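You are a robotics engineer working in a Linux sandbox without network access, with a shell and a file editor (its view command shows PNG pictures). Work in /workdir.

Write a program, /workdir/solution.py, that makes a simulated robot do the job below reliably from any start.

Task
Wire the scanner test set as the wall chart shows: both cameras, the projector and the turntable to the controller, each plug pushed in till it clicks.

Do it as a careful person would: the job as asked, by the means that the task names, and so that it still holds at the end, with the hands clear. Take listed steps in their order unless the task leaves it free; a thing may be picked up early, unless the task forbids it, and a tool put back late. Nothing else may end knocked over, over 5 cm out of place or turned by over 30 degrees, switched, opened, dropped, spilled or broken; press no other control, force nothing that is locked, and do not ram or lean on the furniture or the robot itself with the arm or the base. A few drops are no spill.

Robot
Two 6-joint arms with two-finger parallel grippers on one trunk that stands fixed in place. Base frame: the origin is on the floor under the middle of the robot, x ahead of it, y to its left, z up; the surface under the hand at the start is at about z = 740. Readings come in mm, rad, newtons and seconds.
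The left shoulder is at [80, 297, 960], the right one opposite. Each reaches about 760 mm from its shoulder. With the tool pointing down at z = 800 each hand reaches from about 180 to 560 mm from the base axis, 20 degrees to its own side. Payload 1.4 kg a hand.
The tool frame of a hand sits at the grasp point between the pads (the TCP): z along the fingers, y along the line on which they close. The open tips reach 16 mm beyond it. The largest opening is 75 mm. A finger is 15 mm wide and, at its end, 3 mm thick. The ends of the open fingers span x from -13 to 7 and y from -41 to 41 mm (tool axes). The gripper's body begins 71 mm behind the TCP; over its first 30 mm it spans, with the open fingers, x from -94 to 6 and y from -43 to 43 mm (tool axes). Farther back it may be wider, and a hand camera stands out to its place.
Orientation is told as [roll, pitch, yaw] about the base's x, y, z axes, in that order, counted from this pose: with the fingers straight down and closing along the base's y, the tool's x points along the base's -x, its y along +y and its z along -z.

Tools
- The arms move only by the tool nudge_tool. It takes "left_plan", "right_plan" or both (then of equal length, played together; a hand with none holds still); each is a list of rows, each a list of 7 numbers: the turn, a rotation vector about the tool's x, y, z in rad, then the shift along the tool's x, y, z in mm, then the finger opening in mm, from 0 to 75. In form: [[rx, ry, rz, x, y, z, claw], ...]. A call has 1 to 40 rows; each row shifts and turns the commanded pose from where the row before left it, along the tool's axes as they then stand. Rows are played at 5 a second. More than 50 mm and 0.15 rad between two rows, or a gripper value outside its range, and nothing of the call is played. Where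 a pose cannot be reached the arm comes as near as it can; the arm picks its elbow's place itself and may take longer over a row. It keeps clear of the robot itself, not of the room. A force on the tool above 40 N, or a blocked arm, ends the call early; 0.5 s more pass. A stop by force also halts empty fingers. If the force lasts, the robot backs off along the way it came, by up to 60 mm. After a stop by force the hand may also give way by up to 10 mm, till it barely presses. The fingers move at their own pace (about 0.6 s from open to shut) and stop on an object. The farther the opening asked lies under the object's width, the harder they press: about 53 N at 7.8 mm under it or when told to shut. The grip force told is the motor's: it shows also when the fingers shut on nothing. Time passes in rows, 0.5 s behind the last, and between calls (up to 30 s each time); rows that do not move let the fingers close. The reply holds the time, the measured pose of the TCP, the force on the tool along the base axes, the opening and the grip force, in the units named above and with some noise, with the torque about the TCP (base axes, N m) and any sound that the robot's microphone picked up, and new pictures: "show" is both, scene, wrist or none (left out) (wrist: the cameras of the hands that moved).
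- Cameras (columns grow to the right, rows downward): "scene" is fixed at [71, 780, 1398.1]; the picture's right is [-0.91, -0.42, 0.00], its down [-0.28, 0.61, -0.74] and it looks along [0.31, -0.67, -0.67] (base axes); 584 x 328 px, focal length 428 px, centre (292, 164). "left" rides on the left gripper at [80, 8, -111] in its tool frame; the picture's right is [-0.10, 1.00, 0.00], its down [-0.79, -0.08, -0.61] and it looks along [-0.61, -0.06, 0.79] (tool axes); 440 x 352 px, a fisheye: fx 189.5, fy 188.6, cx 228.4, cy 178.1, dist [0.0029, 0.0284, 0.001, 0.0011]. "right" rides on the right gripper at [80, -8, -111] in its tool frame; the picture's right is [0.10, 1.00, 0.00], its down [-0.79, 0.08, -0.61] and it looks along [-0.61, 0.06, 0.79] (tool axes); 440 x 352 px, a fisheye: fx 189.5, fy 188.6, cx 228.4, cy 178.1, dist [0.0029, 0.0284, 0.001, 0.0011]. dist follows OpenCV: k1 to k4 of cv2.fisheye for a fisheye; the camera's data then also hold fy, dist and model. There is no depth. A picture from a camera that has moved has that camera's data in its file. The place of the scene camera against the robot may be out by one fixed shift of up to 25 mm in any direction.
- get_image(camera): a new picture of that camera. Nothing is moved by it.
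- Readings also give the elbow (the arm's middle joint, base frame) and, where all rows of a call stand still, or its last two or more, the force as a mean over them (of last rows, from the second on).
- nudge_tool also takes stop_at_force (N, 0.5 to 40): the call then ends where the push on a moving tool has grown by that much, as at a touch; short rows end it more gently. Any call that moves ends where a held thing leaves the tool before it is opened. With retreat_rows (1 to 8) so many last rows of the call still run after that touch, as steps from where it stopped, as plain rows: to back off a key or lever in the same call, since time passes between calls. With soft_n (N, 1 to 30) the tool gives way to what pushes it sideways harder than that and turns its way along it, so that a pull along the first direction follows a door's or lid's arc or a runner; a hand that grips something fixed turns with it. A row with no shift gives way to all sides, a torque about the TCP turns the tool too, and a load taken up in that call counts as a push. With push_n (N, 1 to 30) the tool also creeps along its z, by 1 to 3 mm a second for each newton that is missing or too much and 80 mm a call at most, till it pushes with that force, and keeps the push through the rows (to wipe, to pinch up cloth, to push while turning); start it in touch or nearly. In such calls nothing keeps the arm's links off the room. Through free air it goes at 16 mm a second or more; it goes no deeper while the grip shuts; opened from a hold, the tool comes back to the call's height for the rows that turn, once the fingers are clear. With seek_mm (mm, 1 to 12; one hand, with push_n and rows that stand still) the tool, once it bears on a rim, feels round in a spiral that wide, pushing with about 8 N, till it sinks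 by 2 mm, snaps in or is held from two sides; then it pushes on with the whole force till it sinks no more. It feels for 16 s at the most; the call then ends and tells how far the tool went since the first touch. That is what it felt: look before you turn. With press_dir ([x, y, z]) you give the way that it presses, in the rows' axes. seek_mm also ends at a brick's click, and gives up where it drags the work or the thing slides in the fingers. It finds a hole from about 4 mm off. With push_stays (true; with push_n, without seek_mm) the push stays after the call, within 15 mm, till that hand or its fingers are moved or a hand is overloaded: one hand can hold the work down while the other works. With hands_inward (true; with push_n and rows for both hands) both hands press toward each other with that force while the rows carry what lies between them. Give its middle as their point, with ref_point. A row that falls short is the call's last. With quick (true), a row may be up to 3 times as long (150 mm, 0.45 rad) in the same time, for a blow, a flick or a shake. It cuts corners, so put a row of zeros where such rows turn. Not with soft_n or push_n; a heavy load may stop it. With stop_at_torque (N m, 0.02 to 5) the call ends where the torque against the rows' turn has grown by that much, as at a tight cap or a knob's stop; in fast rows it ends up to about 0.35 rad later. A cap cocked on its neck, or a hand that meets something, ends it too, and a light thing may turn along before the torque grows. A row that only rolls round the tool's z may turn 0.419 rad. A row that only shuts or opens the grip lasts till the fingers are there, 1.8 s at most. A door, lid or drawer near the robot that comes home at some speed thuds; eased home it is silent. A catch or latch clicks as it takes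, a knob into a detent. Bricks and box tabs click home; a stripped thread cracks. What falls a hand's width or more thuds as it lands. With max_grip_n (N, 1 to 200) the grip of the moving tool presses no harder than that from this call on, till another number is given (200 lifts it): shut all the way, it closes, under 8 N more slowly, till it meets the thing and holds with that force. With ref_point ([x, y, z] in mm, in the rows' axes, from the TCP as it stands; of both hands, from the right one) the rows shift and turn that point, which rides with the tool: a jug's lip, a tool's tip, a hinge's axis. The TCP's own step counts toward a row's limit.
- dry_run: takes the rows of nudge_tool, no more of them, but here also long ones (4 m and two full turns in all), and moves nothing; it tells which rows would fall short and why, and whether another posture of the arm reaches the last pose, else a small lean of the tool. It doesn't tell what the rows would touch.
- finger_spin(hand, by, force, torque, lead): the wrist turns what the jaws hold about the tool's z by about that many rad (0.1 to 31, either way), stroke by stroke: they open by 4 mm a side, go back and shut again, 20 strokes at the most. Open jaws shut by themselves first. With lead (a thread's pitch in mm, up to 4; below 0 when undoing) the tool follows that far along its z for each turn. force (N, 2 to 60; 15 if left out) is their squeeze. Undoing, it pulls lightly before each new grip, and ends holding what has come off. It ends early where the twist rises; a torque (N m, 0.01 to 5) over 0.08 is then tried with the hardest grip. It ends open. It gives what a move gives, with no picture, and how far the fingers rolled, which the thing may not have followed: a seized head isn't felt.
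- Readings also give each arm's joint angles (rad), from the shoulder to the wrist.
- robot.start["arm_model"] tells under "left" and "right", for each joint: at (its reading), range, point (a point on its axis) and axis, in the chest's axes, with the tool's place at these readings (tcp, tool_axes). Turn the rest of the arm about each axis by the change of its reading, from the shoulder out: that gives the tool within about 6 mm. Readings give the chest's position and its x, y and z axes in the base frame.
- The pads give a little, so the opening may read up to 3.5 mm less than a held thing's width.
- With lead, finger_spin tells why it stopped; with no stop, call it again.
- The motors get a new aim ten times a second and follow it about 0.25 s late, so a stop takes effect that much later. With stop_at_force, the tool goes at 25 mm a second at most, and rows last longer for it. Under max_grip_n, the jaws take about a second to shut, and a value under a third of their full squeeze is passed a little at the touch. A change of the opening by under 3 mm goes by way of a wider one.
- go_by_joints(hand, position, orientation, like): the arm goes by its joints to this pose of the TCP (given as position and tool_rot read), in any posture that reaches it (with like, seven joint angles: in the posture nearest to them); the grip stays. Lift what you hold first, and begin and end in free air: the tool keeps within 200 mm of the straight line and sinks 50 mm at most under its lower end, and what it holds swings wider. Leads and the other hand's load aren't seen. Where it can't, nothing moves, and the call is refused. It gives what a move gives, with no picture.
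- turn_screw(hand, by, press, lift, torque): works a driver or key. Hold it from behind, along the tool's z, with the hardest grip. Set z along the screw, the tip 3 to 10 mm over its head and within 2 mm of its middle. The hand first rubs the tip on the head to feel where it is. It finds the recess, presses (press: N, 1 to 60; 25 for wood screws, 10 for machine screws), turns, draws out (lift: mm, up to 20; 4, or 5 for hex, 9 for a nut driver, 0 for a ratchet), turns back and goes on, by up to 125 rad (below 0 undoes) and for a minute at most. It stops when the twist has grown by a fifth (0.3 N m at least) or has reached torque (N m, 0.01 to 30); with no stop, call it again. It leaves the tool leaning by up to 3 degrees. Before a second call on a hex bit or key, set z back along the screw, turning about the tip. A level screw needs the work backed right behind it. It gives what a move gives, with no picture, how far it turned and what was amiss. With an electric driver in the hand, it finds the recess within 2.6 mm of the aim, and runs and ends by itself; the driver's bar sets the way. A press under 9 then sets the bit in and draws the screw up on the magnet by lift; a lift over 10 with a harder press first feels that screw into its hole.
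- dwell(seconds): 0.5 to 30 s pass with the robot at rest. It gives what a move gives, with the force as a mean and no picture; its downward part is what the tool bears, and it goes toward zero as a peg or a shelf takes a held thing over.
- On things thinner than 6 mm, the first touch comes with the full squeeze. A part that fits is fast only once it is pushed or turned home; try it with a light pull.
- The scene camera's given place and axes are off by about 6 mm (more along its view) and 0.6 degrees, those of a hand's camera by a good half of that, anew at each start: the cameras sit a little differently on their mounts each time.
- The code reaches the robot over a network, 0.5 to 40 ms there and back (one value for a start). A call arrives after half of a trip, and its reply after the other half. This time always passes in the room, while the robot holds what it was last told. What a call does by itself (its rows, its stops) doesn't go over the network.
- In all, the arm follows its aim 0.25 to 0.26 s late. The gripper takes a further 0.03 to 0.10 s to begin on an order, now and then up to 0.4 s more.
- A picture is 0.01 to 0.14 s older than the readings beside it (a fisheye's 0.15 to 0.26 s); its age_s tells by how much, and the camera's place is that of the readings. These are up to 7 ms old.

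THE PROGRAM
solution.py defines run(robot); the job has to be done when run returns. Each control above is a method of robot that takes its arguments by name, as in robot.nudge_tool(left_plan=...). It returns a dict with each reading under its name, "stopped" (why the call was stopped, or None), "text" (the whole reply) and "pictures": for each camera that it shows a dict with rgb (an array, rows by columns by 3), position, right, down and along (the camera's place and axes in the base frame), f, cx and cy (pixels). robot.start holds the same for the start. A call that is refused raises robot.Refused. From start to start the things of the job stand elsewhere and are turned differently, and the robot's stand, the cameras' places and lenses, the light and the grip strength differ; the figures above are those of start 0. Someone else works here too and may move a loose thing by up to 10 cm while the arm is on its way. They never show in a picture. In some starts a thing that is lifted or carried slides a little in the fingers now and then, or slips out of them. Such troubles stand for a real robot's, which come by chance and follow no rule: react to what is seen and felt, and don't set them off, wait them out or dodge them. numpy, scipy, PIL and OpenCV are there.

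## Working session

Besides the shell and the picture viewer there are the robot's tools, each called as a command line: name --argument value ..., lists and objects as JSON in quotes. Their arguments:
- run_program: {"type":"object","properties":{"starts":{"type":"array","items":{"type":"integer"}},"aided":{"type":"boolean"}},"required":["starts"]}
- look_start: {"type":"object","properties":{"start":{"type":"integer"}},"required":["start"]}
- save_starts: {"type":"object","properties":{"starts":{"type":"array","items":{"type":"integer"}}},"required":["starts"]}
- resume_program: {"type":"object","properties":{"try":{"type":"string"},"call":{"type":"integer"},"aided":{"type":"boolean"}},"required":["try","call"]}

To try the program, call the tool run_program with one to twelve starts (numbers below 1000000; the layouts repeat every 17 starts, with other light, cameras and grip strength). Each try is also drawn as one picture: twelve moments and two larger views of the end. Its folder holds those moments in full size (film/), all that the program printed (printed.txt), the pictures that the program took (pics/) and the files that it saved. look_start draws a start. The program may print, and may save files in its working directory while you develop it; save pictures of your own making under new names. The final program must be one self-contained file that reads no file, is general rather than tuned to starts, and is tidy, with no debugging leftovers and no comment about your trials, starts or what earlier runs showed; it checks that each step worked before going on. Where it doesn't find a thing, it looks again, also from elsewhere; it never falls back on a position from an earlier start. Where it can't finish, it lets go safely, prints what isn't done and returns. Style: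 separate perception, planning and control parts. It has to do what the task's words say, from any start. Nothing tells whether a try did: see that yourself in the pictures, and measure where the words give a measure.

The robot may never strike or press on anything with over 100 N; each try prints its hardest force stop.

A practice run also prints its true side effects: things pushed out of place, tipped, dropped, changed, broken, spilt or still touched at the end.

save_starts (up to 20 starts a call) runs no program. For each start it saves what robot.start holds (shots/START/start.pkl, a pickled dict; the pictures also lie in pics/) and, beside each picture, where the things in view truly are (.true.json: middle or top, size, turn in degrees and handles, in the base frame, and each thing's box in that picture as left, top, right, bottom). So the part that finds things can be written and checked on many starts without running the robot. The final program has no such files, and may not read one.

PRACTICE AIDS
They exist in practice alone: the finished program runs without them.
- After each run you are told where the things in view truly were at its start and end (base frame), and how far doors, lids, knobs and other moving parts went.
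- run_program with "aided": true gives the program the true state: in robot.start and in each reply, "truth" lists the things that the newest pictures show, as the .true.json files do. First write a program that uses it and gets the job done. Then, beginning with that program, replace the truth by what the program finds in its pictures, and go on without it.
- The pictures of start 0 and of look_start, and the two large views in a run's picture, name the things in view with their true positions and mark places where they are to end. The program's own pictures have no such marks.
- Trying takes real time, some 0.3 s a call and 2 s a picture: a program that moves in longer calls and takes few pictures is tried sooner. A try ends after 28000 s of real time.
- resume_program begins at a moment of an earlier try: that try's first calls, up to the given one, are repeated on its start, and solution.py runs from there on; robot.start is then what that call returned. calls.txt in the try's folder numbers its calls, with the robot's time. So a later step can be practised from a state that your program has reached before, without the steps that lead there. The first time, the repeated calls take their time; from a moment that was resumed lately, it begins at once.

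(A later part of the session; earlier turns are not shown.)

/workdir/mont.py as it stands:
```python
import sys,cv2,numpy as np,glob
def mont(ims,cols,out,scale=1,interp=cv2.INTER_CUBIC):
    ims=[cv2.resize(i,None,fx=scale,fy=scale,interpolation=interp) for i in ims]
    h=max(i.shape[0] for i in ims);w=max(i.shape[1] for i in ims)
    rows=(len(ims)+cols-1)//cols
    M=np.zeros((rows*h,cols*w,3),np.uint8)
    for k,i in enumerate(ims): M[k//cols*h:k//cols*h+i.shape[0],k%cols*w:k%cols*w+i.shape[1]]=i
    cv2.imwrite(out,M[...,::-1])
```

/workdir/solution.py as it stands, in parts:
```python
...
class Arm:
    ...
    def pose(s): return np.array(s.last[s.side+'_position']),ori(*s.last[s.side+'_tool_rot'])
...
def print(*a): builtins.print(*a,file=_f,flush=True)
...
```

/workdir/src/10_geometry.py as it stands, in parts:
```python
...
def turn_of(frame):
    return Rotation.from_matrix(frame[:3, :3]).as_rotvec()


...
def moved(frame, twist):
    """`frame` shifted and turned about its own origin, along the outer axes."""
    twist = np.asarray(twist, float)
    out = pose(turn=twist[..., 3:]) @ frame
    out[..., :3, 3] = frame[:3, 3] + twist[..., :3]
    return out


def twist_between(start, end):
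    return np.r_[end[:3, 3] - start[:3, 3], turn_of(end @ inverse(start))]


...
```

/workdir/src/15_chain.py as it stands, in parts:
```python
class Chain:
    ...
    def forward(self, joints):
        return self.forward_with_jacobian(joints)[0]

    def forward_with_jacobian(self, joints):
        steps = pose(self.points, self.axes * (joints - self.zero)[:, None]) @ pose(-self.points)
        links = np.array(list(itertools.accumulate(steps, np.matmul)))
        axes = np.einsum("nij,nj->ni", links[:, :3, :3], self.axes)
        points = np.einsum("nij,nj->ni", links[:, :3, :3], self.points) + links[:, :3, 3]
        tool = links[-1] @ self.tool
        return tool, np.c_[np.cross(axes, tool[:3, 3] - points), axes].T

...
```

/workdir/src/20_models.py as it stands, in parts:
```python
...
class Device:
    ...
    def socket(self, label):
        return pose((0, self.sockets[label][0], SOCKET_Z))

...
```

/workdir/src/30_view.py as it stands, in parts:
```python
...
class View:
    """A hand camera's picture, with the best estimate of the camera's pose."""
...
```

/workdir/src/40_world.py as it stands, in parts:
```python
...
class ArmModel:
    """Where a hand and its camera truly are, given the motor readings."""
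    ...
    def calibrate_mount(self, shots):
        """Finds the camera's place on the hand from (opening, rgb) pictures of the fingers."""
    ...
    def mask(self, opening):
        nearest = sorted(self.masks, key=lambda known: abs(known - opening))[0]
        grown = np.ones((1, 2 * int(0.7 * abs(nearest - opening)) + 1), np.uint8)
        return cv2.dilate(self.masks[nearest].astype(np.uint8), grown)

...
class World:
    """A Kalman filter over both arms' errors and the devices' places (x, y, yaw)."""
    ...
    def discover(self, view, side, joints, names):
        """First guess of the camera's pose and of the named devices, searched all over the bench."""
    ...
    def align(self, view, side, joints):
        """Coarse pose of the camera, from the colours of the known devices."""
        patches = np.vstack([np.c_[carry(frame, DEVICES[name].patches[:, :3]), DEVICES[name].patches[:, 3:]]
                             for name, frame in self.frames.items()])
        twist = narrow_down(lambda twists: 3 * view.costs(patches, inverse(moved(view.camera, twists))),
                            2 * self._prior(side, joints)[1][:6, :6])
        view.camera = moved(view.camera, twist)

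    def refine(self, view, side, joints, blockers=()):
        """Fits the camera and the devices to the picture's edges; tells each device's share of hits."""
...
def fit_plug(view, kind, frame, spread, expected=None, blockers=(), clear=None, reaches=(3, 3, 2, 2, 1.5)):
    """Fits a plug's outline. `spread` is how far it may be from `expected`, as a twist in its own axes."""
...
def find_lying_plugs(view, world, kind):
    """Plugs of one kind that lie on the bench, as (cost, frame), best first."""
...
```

```bash
cd /workdir; cat > src/60_hand.py <<'E'

# ============================================================================
# Control
# ============================================================================

TOOL_DOWN = np.diag([-1.0, 1.0, -1.0, 1.0])
JOINT_LAG = np.array([6.5, 21, 19, 17, 14, 13]) / 1000     # rad by which friction holds each joint back
JOINT_SLACK = np.array([1.0, 1.0, 1.0, 1.5, 2, 4]) / 1000   # rad that are not worth a correction


def interpolate(start, end, step):
    twist = twist_between(start, end)
    count = int(max(np.linalg.norm(twist[:3]) / step, np.linalg.norm(twist[3:]) / 0.07)) + 1
    return list(moved(start, np.arange(1, count + 1)[:, None] / count * twist))


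class Hand:
    """Moves one arm to true poses, leading each joint by the lag that its friction causes."""

    def __init__(self, robot, side, model):
        self.robot, self.side, self.model = robot, side, model
        self.lag = {1: JOINT_LAG.copy(), -1: JOINT_LAG.copy()}
        self.trim = np.eye(4)
        self.opening = 75.0
        self._read(robot.start)
        self.aim = self.joints.copy()

    def _read(self, reply):
        chain = self.model.chain
        joints = np.array(reply[self.side + "_joint angles"])[chain.used]
        turn = Rotation.from_euler("xyz", reply[self.side + "_tool_rot"]).as_rotvec()
        tool, jacobian = chain.forward_with_jacobian(joints)
        miss = twist_between(tool, pose(reply[self.side + "_position"], turn) @ TOOL_DOWN)
        weight = 0.0006 / np.array([0.15] * 3 + [0.001] * 3)
        system = np.vstack([jacobian * weight[:, None], np.eye(6)])
        self.joints = joints + np.linalg.lstsq(system, np.r_[miss * weight, np.zeros(6)], rcond=None)[0]
        self.width = reply[self.side + "_width"]
        self.force = np.array(reply[self.side + "_contact_force"])
        self.reply = reply

    @property
    def tool(self):
        return self.trim @ self.model.tool(self.joints)

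    def joints_for(self, tool, near=None):
        return self.model.joints_for(inverse(self.trim) @ tool, self.joints if near is None else near)

    def play(self, aims, **options):
        """Sends joint aims as rows. Tells whether all were played."""
        rows, last = [], self.model.chain.forward(self.aim)
        for aim in aims:
            goal = self.model.chain.forward(aim)
            twist = twist_between(last, goal)
            count = int(max(np.linalg.norm(twist[:3]) / 48, np.linalg.norm(twist[3:]) / 0.14)) + 1
            for tool in moved(last, np.arange(1, count + 1)[:, None] / count * twist):
                step, last = inverse(last) @ tool, tool
                rows.append([*turn_of(step).tolist(), *step[:3, 3].tolist(), float(self.opening)])
        self.aim = aims[-1]
        for first in range(0, len(rows), 40):
            self._read(self.robot.nudge_tool(**{self.side + "_plan": rows[first:first + 40]}, **options))
            if self.reply["stopped"]:
                self.aim = self.joints.copy()
                return False
        return True

    def lead(self, direction):
        return np.where(direction > 0, self.lag[1], self.lag[-1]) * direction

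    def follow(self, path, **options):
        """Runs through joint positions, each joint led in the direction in which it has to go."""
        start, aims, heading, at = self.joints, [], np.zeros(6), self.joints.copy()
        for joints in path:
            going = abs(joints - at) > JOINT_SLACK
            heading[going], at[going] = np.sign(joints - at)[going], joints[going]
            aims.append(joints + self.lead(heading))
        done = self.play(aims, **options)
        for sign in (1, -1):
            behind = (self.aim - self.joints) * sign
            slid = (heading == sign) & ((self.joints - start) * sign > 0.004)
            slid &= done & (behind > 0) & (behind < 2 * JOINT_LAG)
            self.lag[sign][slid] += 0.4 * (behind - self.lag[sign])[slid]
        return done

    def move(self, *waypoints, step=20, **options):
        path, joints, last = [], self.joints, self.tool
        for waypoint in waypoints:
            for tool in interpolate(last, waypoint, step):
                joints = self.joints_for(tool, joints)
                path.append(joints)
            last = waypoint
        return self.follow(path, **options)

    def grip(self, opening, **options):
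        self.opening = opening
        self.play([self.joints] * 3, **options)

    def picture(self):
        return self.robot.get_image(camera=self.side)["pictures"][self.side]["rgb"]

    def view(self):
        model = self.model
        return View(self.picture(), model.lens, self.tool @ model.mount, model.mask(self.width))

E
cat > dev/hook.py <<'E'

import pickle, time, traceback, builtins, sys
np.set_printoptions(suppress=True,linewidth=200)
_f=open('log.txt','w'); VIEWS=[]
def log(*a): builtins.print(*a,file=_f,flush=True)
def tw(t): return (np.asarray(t)*[1,1,1,57.3,57.3,57.3]).round(1).tolist()
def rel(a,b): return tw(twist_between(np.eye(4),inverse(a)@b))
def tilt(p,yaw=0,deg=35): return pose(p,(0,0,np.radians(yaw)))@pose(turn=(0,-np.radians(deg),0))@TOOL_DOWN
def look(h,W,tag='',first=None,blockers=()):
    v=h.view();c0=v.camera
    if first: W.discover(v,h.side,h.joints,first)
    else: W.align(v,h.side,h.joints)
    ok=W.refine(v,h.side,h.joints,blockers)
    if ok: h.trim=v.camera@inverse(h.model.tool(h.joints)@h.model.mount)
    log('  look',len(VIEWS),tag,h.side[0],ok,tw(twist_between(c0,v.camera)),np.sum(list(v.support.values()),0))
    VIEWS.append(dict(tag=tag,side=h.side,rgb=v.rgb.clip(0,255).astype(np.uint8),camera=v.camera,mount=h.model.mount,frames=dict(W.frames),width=h.width,mask=h.model.mask(h.width)));v.rec=VIEWS[-1]
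    return v
def run(robot):
    try: main(robot)
    except Exception: builtins.print(traceback.format_exc()[-700:])
    pickle.dump(VIEWS,open('views.pkl','wb'))
def setup(robot):
    A={s:ArmModel(robot.start,s) for s in('left','right')};W=World(A);H={s:Hand(robot,s,A[s]) for s in A}
    for s,sg in(('left',1),('right',-1)):
        h=H[s];h.move(tilt((430,450*sg,1080),0,55),step=40);shots=[]
        for w in(75,36,17):
            h.grip(w);shots.append((h.width,h.picture()))
        m=A[s].mount;log('mount',A[s].calibrate_mount(shots),(A[s].mount-m)[:3,3].round(1))
    for s,sg in(('left',1),('right',-1)):
        h=H[s];h.move(tilt((340,200*sg,930),0,45),step=40)
        look(h,W,'first',list(DEVICES)[:3] if s=='left' else list(DEVICES)[3:])
    return W,H
def dump(W,H,**k):
    pickle.dump(dict(cov=W.covariance,frames=W.frames,arms={s:{k:v for k,v in a.__dict__.items() if k in('mount','masks','error')} for s,a in W.arms.items()},hands={s:{k:v for k,v in h.__dict__.items() if k in('lag','trim','opening','aim')} for s,h in H.items()},**k),open('state.pkl','wb'))
def restore(robot,path,st):
    S=pickle.load(open(path+'/state.pkl','rb'));s0=pickle.load(open(f'/workdir/shots/{st}/start.pkl','rb'))
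    A={s:ArmModel(s0,s) for s in('left','right')};W=World(A);H={s:Hand(robot,s,A[s]) for s in A};W.covariance=S['cov'];W.frames=S['frames']
    for s in A: A[s].__dict__.update(S['arms'][s]);H[s].__dict__.update(S['hands'][s])
    return W,H,S
E
cat > dev/e3.py <<'E'
def main(robot):
    W,H=setup(robot);L,R=H['left'],H['right'];k=PLUG_TYPES['grey']
    L.move(tilt((330,250,850),0,25));v=look(L,W,'leads')
    f=max([x for x in find_lying_plugs(v,W,k)][:2],key=lambda x:-x[2][1,3])[2];log('plug',rel(np.eye(4),f))
    G=tilt((-10,0,10));L.opening=36;L.move(f@pose((-5,0,35))@G);v=look(L,W,'hover')
    f=min(find_lying_plugs(v,W,k),key=lambda x:np.linalg.norm(x[2][:3,3]-f[:3,3]))[2];log('plug',rel(np.eye(4),f));v.rec['plug']=f
    R.opening=75;R.move(tilt(f[:3,3]+(-40,-130,60),65,35));look(R,W,'side')
    L.move(f@pose((0,0,17))@G,step=6);v=look(L,W,'low');log('err',rel(f,L.tool@inverse(G)));v.rec['plug']=f
    L.move(f@G,step=5);v=look(L,W,'down');log('err',rel(f,L.tool@inverse(G)),L.force);v.rec['plug']=f
    L.move(f@G,step=5);log('err',rel(f,L.tool@inverse(G)),L.force)
    L.grip(0);log(L.reply['text'][:400]);v=look(L,W,'gripped');log('err',rel(f,L.tool@inverse(G)));v.rec['plug']=f
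    look(R,W,'side')
    hold=inverse(L.tool)@f
    S=W.socket('controller','LIGHT')
    R.move(tilt(S[:3,3]+(-75,-130,35),70,35))
    L.move(pose((0,0,30))@L.tool,S@pose((-15,0,0))@inverse(hold@k.tip),step=8);v=look(L,W,'front');v.rec['plug']=L.tool@hold
    f,sh=fit_plug(v,k,L.tool@hold,(2,2,2,.02,.05,.02));log('hold',rel(L.tool@hold,f),sh,L.width);hold=inverse(L.tool)@f
    for g in(12,9,6,4,4):
        S=W.socket('controller','LIGHT');L.move(S@pose((-g,0,0))@inverse(hold@k.tip),step=3);log('kin',rel(S,L.tool@hold@k.tip));v=look(L,W,'near');v.rec['plug']=L.tool@hold
        f,sh=fit_plug(v,k,L.tool@hold,(2,2,2,.02,.05,.02));log('tip',rel(W.socket('controller','LIGHT'),L.tool@hold@k.tip),'hold',rel(L.tool@hold,f),sh)
    look(R,W,'side');dump(W,H,hold=hold)
E
cat src/*.py dev/hook.py dev/e3.py > solution.py
```

```text
(no output)
```

run_program --starts '[0]' --aided true

```text
start 0: the program ran to its end; ended at 43 s after 46 calls; force stops 0; side effects: ts light lead a is still touched; picture: runs/005_start0/film.png
truly, at the start (base frame, mm): green data lead middle [253.0, 310.0, 743.0]; green data plug middle [355.0, 146.0, 748.0], turned -89.0 degrees; green data plug middle [347.0, 478.0, 748.0], turned -89.0 degrees; grey trigger lead middle [347.0, 279.0, 744.0]; grey trigger plug middle [410.0, 210.0, 748.0], turned -91.0 degrees; grey trigger plug middle [411.0, 346.0, 748.0], turned -91.0 degrees; red drive lead middle [310.0, -44.0, 744.0]; red drive plug middle [371.0, 26.0, 748.0], turned -88.0 degrees; red drive plug middle [375.0, -110.0, 748.0], turned -88.0 degrees; green data lead middle [235.0, -33.0, 743.0]; green data plug middle [370.0, 104.0, 748.0], turned -104.0 degrees; green data plug middle [290.0, -218.0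, 748.0], turned -104.0 degrees; small turntable middle [525.0, -97.0, 787.0], turned -85.0 degrees; fringe projector middle [524.0, 327.0, 795.0], turned -96.0 degrees; scan controller middle [520.0, 127.0, 784.0], turned -89.0 degrees; black camera middle [529.0, -240.0, 795.0], turned -90.0 degrees
truly, at the end (base frame, mm): green data lead middle [253.0, 310.0, 743.0]; green data plug middle [355.0, 146.0, 748.0], turned -89.0 degrees; green data plug middle [347.0, 478.0, 748.0], turned -89.0 degrees; grey trigger lead middle [363.0, 270.0, 758.0]; grey trigger plug middle [440.0, 209.0, 779.0], turned -88.0 degrees; grey trigger plug middle [412.0, 345.0, 748.0], turned -83.0 degrees; red drive lead middle [310.0, -44.0, 744.0]; red drive plug middle [371.0, 26.0, 748.0], turned -88.0 degrees; red drive plug middle [375.0, -110.0, 748.0], turned -88.0 degrees; green data lead middle [235.0, -33.0, 743.0]; green data plug middle [370.0, 104.0, 748.0], turned -104.0 degrees; green data plug middle [290.0, -218.0, 748.0], turned -104.0 degrees; scan controller middle [520.0, 127.0, 784.0], turned -89.0 degrees; fringe projector middle [524.0, 327.0, 795.0], turned -96.0 degrees; small turntable middle [525.0, -97.0, 787.0], turned -85.0 degrees; red camera middle [511.0, 469.0, 795.0], turned -101.0 degrees
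```

```bash
cd /workdir; d=$(ls -d runs/* | tail -1); cat $d/log.txt; tail -2 $d/calls.txt | cut -c1-200; python3 -c "
from mont import *;import pickle
V=pickle.load(open('$d/views.pkl','rb'))
I=[v['rgb'][::-1,::-1] for v in V]
T=[v['tag'] for v in V];s=[i for i,t in enumerate(T) if t=='side']
mont([I[i][100:250,140:285] for i in (T.index('low'),T.index('gripped'),T.index('front'),len(T)-2,s[1],s[2])],3,'v/a.png',4)"
```

```text
mount True [-2.3 -0.6 -3.6]
mount True [-3.6 -0.9 -1.2]
  look 0 first l True [4.9, -4.0, 3.5, -2.4, -0.9, 0.9] [456 459]
  look 1 first r True [2.2, -9.1, -0.2, -1.5, -0.2, -0.5] [476 485]
  look 2 leads l True [-8.7, -4.5, 0.4, -0.4, -0.8, 2.0] [551 554]
plug [408.0, 213.9, 748.0, -0.0, 0.0, -5.4]
  look 3 hover l True [-13.1, 2.3, -3.4, 0.3, 2.3, 0.9] [540 540]
plug [406.2, 211.4, 748.0, -0.0, 0.0, -2.1]
  look 4 side r True [-3.7, 1.3, -2.8, -0.7, 0.7, -2.2] [261 361]
  look 5 low l True [7.0, -2.7, -3.5, 0.1, -1.0, -1.1] [408 467]
err [9.9, -4.5, 17.7, -0.2, -1.5, -1.0]
  look 6 down l True [2.4, -3.0, 0.7, -0.3, -0.5, -0.2] [413 452]
err [-0.0, -2.3, 0.8, -0.2, -0.4, -0.1] [ 0.6 -0.8  3. ]
err [-0.8, -0.9, 0.2, -0.0, -0.2, -0.1] [-4.6  0.4  2.9]
time_s: 34.1
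left_position: [396.6, 211.1, 756.1]
left_tool_rot: [0.058, -0.59, -0.089]
left_contact_force: [0.2, -0.2, -0.2]
left_mean force: [0.66, -0.67, -0.04]
left_torque: [0.03, 0.03, 0.01]
left_width: 17.2
left_gripper_force: 53.3
left_joint angles: [0.323, 0.431, 0.0, 2.429, -0.286, 1.758, 0.197]
left_elbow: [184.0, 259.0, 1200.1]
right_position: [358.0, 87.0, 810.3]
right_tool_rot: [0.021
  look 7 gripped l True [-0.3, -0.1, -0.8, -0.0, 0.3, 0.2] [430 459]
err [-1.5, -0.9, -1.3, -0.0, 0.1, -0.0]
  look 8 side r True [-2.8, 2.0, -2.7, -1.0, 0.0, 1.9] [218 343]
  look 9 front l True [-1.5, -0.8, -0.5, -0.0, 0.2, -0.4] [429 470]
hold [0.5, 0.0, 0.6, -0.1, 1.1, 0.0] 0.7 17.2
kin [-14.7, 0.7, -2.4, 0.2, 0.8, -0.2]
  look 10 near l True [0.4, -0.3, -0.1, -0.0, -0.1, 0.3] [426 470]
tip [-14.0, 1.3, -2.0, 0.2, 0.7, 0.1] hold [-0.6, -0.0, -0.5, -0.1, -2.7, 0.0] 0.8636363636363636
kin [-7.2, -1.0, 1.5, -0.1, -0.4, 0.1]
  look 11 near l True [-2.2, 1.2, -0.1, 0.1, 0.4, 0.1] [429 466]
tip [-9.9, 0.5, 0.1, 0.0, 0.0, 0.2] hold [0.2, -0.0, 0.1, 0.0, 0.6, -0.0] 0.75
kin [-9.8, 0.5, -0.1, 0.4, 0.7, -0.2]
  look 12 near l True [2.3, -1.4, -0.0, -0.2, -0.6, 0.4] [418 461]
tip [-6.6, -0.4, 1.7, 0.2, 0.1, 0.1] hold [0.4, 0.0, 0.3, -0.1, 1.1, 0.1] 0.75
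kin [-5.4, -0.6, 2.0, 0.2, 0.1, -0.1]
  look 13 near l True [-0.5, 0.4, 0.0, 0.2, 0.1, -0.1] [411 458]
tip [-5.7, -0.6, 1.7, 0.3, 0.2, -0.3] hold [0.4, 0.0, 0.3, -0.1, 1.2, 0.0] 0.8
kin [-5.9, -0.6, 1.5, 0.1, 0.3, -0.3]
  look 14 near l True [-0.0, 0.2, -0.0, 0.2, -0.1, -0.1] [410 458]
tip [-5.6, -0.5, 1.7, 0.3, 0.2, -0.4] hold [0.3, -0.0, 0.2, 0.0, 0.8, -0.0] 0.7
  look 15 side r True [-0.9, 3.6, 0.2, 0.6, -0.4, -0.3] [258 357]
45 43.2 s get_image
46 43.5 s get_image
```

View /workdir/v/a.png

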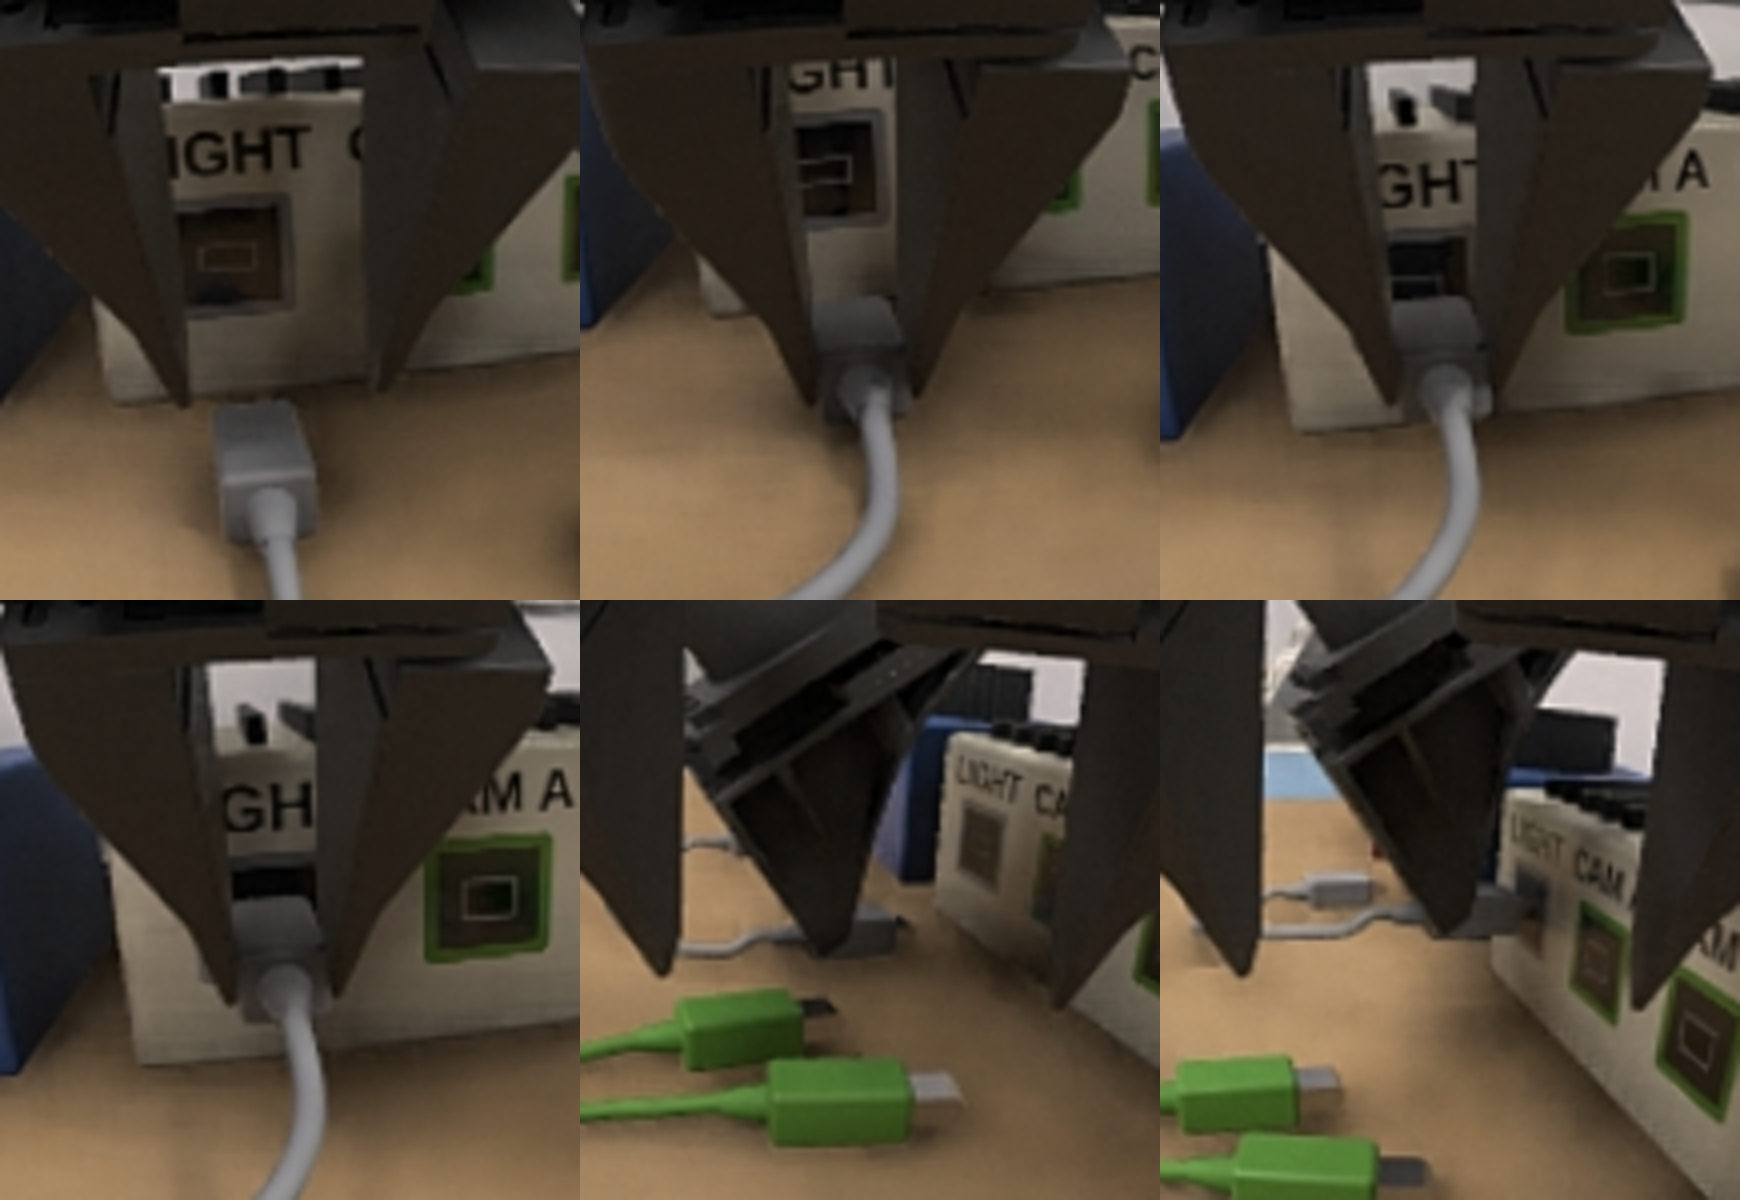

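```bash
cd /workdir; ls; wc -l src/* dev/*.py; cat src/10_geometry.py src/15_chain.py src/20_models.py
```

```text
dev
mont.py
pics
runs
shots
solution.py
src
start0
tr.py
v
   71 src/10_geometry.py
   35 src/15_chain.py
  148 src/20_models.py
  153 src/30_view.py
  219 src/40_world.py
  103 src/60_hand.py
   29 dev/base0.py
   42 dev/base1.py
   19 dev/c1.py
   17 dev/data.py
   23 dev/e1.py
   34 dev/e2.py
   21 dev/e3.py
   37 dev/g1.py
   70 dev/g2.py
   44 dev/g3.py
   26 dev/g4.py
   26 dev/g5.py
   18 dev/geo.py
   39 dev/hook.py
   12 dev/k1.py
   25 dev/kin.py
    7 dev/lib.py
   28 dev/m1.py
   16 dev/p1.py
   16 dev/w1.py
 1278 total
import itertools

import cv2
import numpy as np
from scipy.optimize import least_squares
from scipy.spatial.transform import Rotation


# ============================================================================
# Geometry. Poses are 4 x 4 matrices in mm; a twist is [shift (3), turn (3)].
# ============================================================================

def pose(shift=(0, 0, 0), turn=(0, 0, 0)):
    """Pose, or stack of poses, from shifts and rotation vectors."""
    shift, turn = np.broadcast_arrays(np.asarray(shift, float), np.asarray(turn, float))
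    out = np.zeros(shift.shape[:-1] + (4, 4))
    out[..., :3, :3] = Rotation.from_rotvec(turn.copy()).as_matrix()
    out[..., :3, 3] = shift
    out[..., 3, 3] = 1
    return out


def pose_from_axes(origin, axes):
    u, _, v = np.linalg.svd(np.transpose(axes))
    out = pose(origin)
    out[:3, :3] = u @ v
    return out


inverse = np.linalg.inv


def carry(frame, points):
    """Points given in `frame`, in the axes that `frame` itself is given in."""
    return np.asarray(points) @ frame[:3, :3].T + frame[:3, 3]


def turn_of(frame):
    return Rotation.from_matrix(frame[:3, :3]).as_rotvec()


def yaw_of(frame):
    return np.arctan2(frame[1, 0], frame[0, 0])


def moved(frame, twist):
    """`frame` shifted and turned about its own origin, along the outer axes."""
    twist = np.asarray(twist, float)
    out = pose(turn=twist[..., 3:]) @ frame
    out[..., :3, 3] = frame[:3, 3] + twist[..., :3]
    return out


def twist_between(start, end):
    return np.r_[end[:3, 3] - start[:3, 3], turn_of(end @ inverse(start))]


def unit(vectors):
    return vectors / (np.linalg.norm(vectors, axis=-1, keepdims=True) + 1e-12)


def span(half, step):
    return np.arange(-round(half / step), round(half / step) + 1) * step


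def twist_grid(x=(0,), y=(0,), z=(0,), roll=(0,), pitch=(0,), yaw=(0,)):
    """Every combination of the given shifts (mm) and turns (degrees)."""
    grid = np.stack(np.meshgrid(x, y, z, roll, pitch, yaw), -1).reshape(-1, 6).astype(float)
    grid[:, 3:] = np.radians(grid[:, 3:])
    return grid


class Chain:
    """Kinematics of one arm, as its motors read it."""

    def __init__(self, model, chest):
        self.used = np.linalg.norm(model["axis"], axis=1) > 0.5
        self.zero = np.array(model["at"])[self.used]
        self.limits = np.array(model["range"])[self.used]
        self.points = (np.array(model["point"]) + chest)[self.used]
        self.axes = unit(np.array(model["axis"])[self.used])
        self.tool = pose_from_axes(np.add(model["tcp"], chest), model["tool_axes"])

    def forward(self, joints):
        return self.forward_with_jacobian(joints)[0]

    def forward_with_jacobian(self, joints):
        steps = pose(self.points, self.axes * (joints - self.zero)[:, None]) @ pose(-self.points)
        links = np.array(list(itertools.accumulate(steps, np.matmul)))
        axes = np.einsum("nij,nj->ni", links[:, :3, :3], self.axes)
        points = np.einsum("nij,nj->ni", links[:, :3, :3], self.points) + links[:, :3, 3]
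        tool = links[-1] @ self.tool
        return tool, np.c_[np.cross(axes, tool[:3, 3] - points), axes].T

    def solve(self, goal, joints):
        for _ in range(40):
            tool, jacobian = self.forward_with_jacobian(joints)
            step = np.linalg.lstsq(jacobian, twist_between(tool, goal), rcond=None)[0]
            joints = joints + step / max(1, abs(step).max() / 0.3)
            if abs(step).max() < 1e-5:
                break
        return joints

    def margin(self, joints):
        return min((joints - self.limits[:, 0]).min(), (self.limits[:, 1] - joints).min())


# ============================================================================
# The test set: shapes, colours and the wiring of the wall chart.
# A device's frame lies at the foot of its front face, x pointing into it.
# A plug's frame lies in the middle of its body, x pointing along its nose.
# ============================================================================

BENCH_Z = 740.0
BENCH_RGB = (150, 121, 88)
SHADED_BENCH_RGB = (118, 96, 70)
PLATE_RGB = (40, 34, 26)
SOCKET_Z = 38.0
FRAME_HALF, FRAME_BAND = (15.3, 14.35), 3.0
DEVICE_HEIGHT, DEVICE_DEPTH, DEVICE_ROUNDING, FOOT_ROUNDING = 80.0, 108.0, 3.0, 1.0
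FRAME_RGB = {"green": (72, 98, 36), "grey": (104, 98, 96), "red": (122, 42, 32)}


class Edges:
    """Sample points on a body's edges, with the colour step expected across them."""

    def __init__(self):
        self.rows = []

    def _add(self, start, end, count, *details):
        along = unit(np.subtract(end, start))
        self.rows += [np.hstack([point, along, *details]) for point in np.linspace(start, end, count)]

    def add_edge(self, start, end, count, face, other, rounding, step=(0, 0, 0), weight=1.0):
        """A rounded edge between the faces with these two normals."""
        self._add(start, end, count, face, other, unit(np.r_[step, 0, 0, 0]), rounding, 0, weight)

    def add_band(self, start, end, count, outward, width, colours, weight=1.0):
        """A painted stripe; `colours` are those inside it, on it and outside it."""
        steps = unit(np.diff(colours, axis=0).ravel())
        self._add(start, end, count, outward, outward, steps, 0, width, weight)

    def close(self):
        rows = np.array(self.rows)
        self.point, self.along, self.face, self.other = np.split(rows[:, :12], 4, axis=1)
        self.steps = rows[:, 12:18].reshape(-1, 2, 3)
        self.rounding, self.band, self.weight = rows[:, 18:].T
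        return self

    def seen_from(self, eye):
        """Where the rounded edges appear from `eye`: points, outward directions, visibility."""
        corner = self.face + self.other
        axis = self.point - self.rounding[:, None] * corner
        sight = eye - axis
        front = (sight * self.face).sum(1) > 0, (sight * self.other).sum(1) > 0
        outline = front[0] ^ front[1]
        outward = unit(np.cross(self.along, sight))
        outward *= np.sign((outward * corner).sum(1))[:, None]
        outward = np.where(outline[:, None], outward, unit(corner))
        painted = self.rounding == 0
        return axis + self.rounding[:, None] * outward, outward, painted | outline


class Device:
    def __init__(self, name, width, rgb, sockets, foot=0.0):
        self.name, self.width, self.rgb, self.sockets, self.foot = name, width, rgb, sockets, foot
        self.box = np.array([[0, -width / 2, 0], [DEVICE_DEPTH, width / 2, DEVICE_HEIGHT]])
        self.edges = self._edges()
        self.patches = self._patches()

    def socket(self, label):
        return pose((0, self.sockets[label][0], SOCKET_Z))

    def _edges(self):
        edges, half = Edges(), self.width / 2
        edges.add_edge((0, 5 - half, self.foot), (0, half - 5, self.foot), int(half / 1.5), (-1, 0, 0),
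                       (0, 0, -1), FOOT_ROUNDING, np.subtract(BENCH_RGB, self.rgb), weight=0.6)
        for side in (-1, 1):
            edges.add_edge((0, side * half, 5), (0, side * half, DEVICE_HEIGHT - 6), 22, (-1, 0, 0),
                           (0, side, 0), DEVICE_ROUNDING, weight=0.6)
        a, b = FRAME_HALF
        for y, colour in self.sockets.values():
            middle, colours = np.array([0, y, SOCKET_Z]), (PLATE_RGB, FRAME_RGB[colour], self.rgb)
            for side in (-1, 1):
                edges.add_band(middle + (0, side * a, 3 - b), middle + (0, side * a, b - 3), 9,
                               (0, side, 0), FRAME_BAND, colours, weight=2)
                edges.add_band(middle + (0, 3 - a, side * b), middle + (0, a - 3, side * b), 11,
                               (0, 0, side), FRAME_BAND, colours, weight=2)
        return edges.close()

    def _patches(self):
        """Points on and around the front face, with their colours, for coarse searches."""
        half, patches = self.width / 2, []
        for y in np.linspace(4 - half, half - 4, int(half / 6)):
            patches += [(0, y, z, *self.rgb) for z in (4, 16, 76)]
            patches += [(-12, y, 0, *SHADED_BENCH_RGB)]
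        patches += [(0, y, z, *self.rgb) for y in (4 - half, half - 4) for z in (28, 40, 52, 64)]
        for y, colour in self.sockets.values():
            blurred = np.average([FRAME_RGB[colour], PLATE_RGB, self.rgb], axis=0, weights=(4, 1, 1))
            for a, b in itertools.product((-1, -.5, 0, .5, 1), repeat=2):
                if max(abs(a), abs(b)) == 1:
                    patches += [(0, y + 15.3 * a, SOCKET_Z + 14.3 * b, *blurred),
                                (0, y + 9.5 * a, SOCKET_Z + 8.5 * b, *PLATE_RGB),
                                (0, y + 21 * a, SOCKET_Z + 19 * b, *self.rgb)]
        return np.array(patches, float)


DEVICES = {device.name: device for device in (
    Device("red camera", 85, (104, 37, 26), {"CAM A": (0, "green")}, -0.6),
    Device("projector", 110, (45, 60, 96), {"LIGHT": (0, "grey")}, -0.65),
    Device("controller", 240, (142, 131, 113), {"LIGHT": (84, "grey"), "CAM A": (28, "green"),
                                                "CAM B": (-28, "green"), "DRIVE": (-84, "red")}, 0.85),
    Device("turntable", 110, (73, 66, 63), {"DRIVE": (0, "red")}, -1.1),
    Device("black camera", 85, (38, 33, 26), {"CAM B": (0, "green")}, -0.5))}

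PLUG_HALF = np.array([16.0, 9.0, 8.0])
PLUG_ROUNDING = 1.5
BOOT_END = -31.0


class PlugType:
    def __init__(self, colour, rgb, nose):
        self.colour, self.rgb, self.nose = colour, rgb, nose
        self.tip = pose((PLUG_HALF[0] + nose, 0, 0))
        self.box = np.array([(BOOT_END, -11, -10), (PLUG_HALF[0] + nose, 11, 10)])
        self.edges = self._edges()
        own = [(x, y, 8) for x in np.linspace(-13, 13.5, 6) for y in (-6.5, 0, 6.5)]
        own += [(x, 0, 2) for x in (-19, -22, -25, -28, -31)] + [(-16, y, -3) for y in (-6.5, 6.5)]
        around = [(x, y, 4) for x in (-12, -4, 4, 12) for y in (-15, 15)]
        around += [(x, y, 0) for x in (-36, 32) for y in (-10, 10)] + [(44, y, 2) for y in (-4, 4)]
        self.own_patches = np.array([(*point, *rgb) for point in own], float)
        self.patches = np.vstack([self.own_patches, [(*point, *SHADED_BENCH_RGB) for point in around]])

    def _edges(self):
        edges, axes = Edges(), np.eye(3)
        for along in range(3):
            reach = axes[along] * (PLUG_HALF[along] - 2.5)
            for a, b in itertools.product((-1, 1), repeat=2):
                face, other = a * axes[along - 1], b * axes[along - 2]
                middle = (face + other) * PLUG_HALF
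                edges.add_edge(middle - reach, middle + reach, int(PLUG_HALF[along]) + 2, face, other,
                               PLUG_ROUNDING)
        return edges.close()


PLUG_TYPES = {kind.colour: kind for kind in (
    PlugType("green", (82, 124, 50), 12.0),
    PlugType("grey", (128, 123, 121), 8.0),
    PlugType("red", (152, 48, 42), 9.0))}

# The wall chart: each lead's label and colour, and the device that it joins to the controller.
WIRING = (("LIGHT", "grey", "projector"), ("DRIVE", "red", "turntable"),
          ("CAM A", "green", "red camera"), ("CAM B", "green", "black camera"))
```

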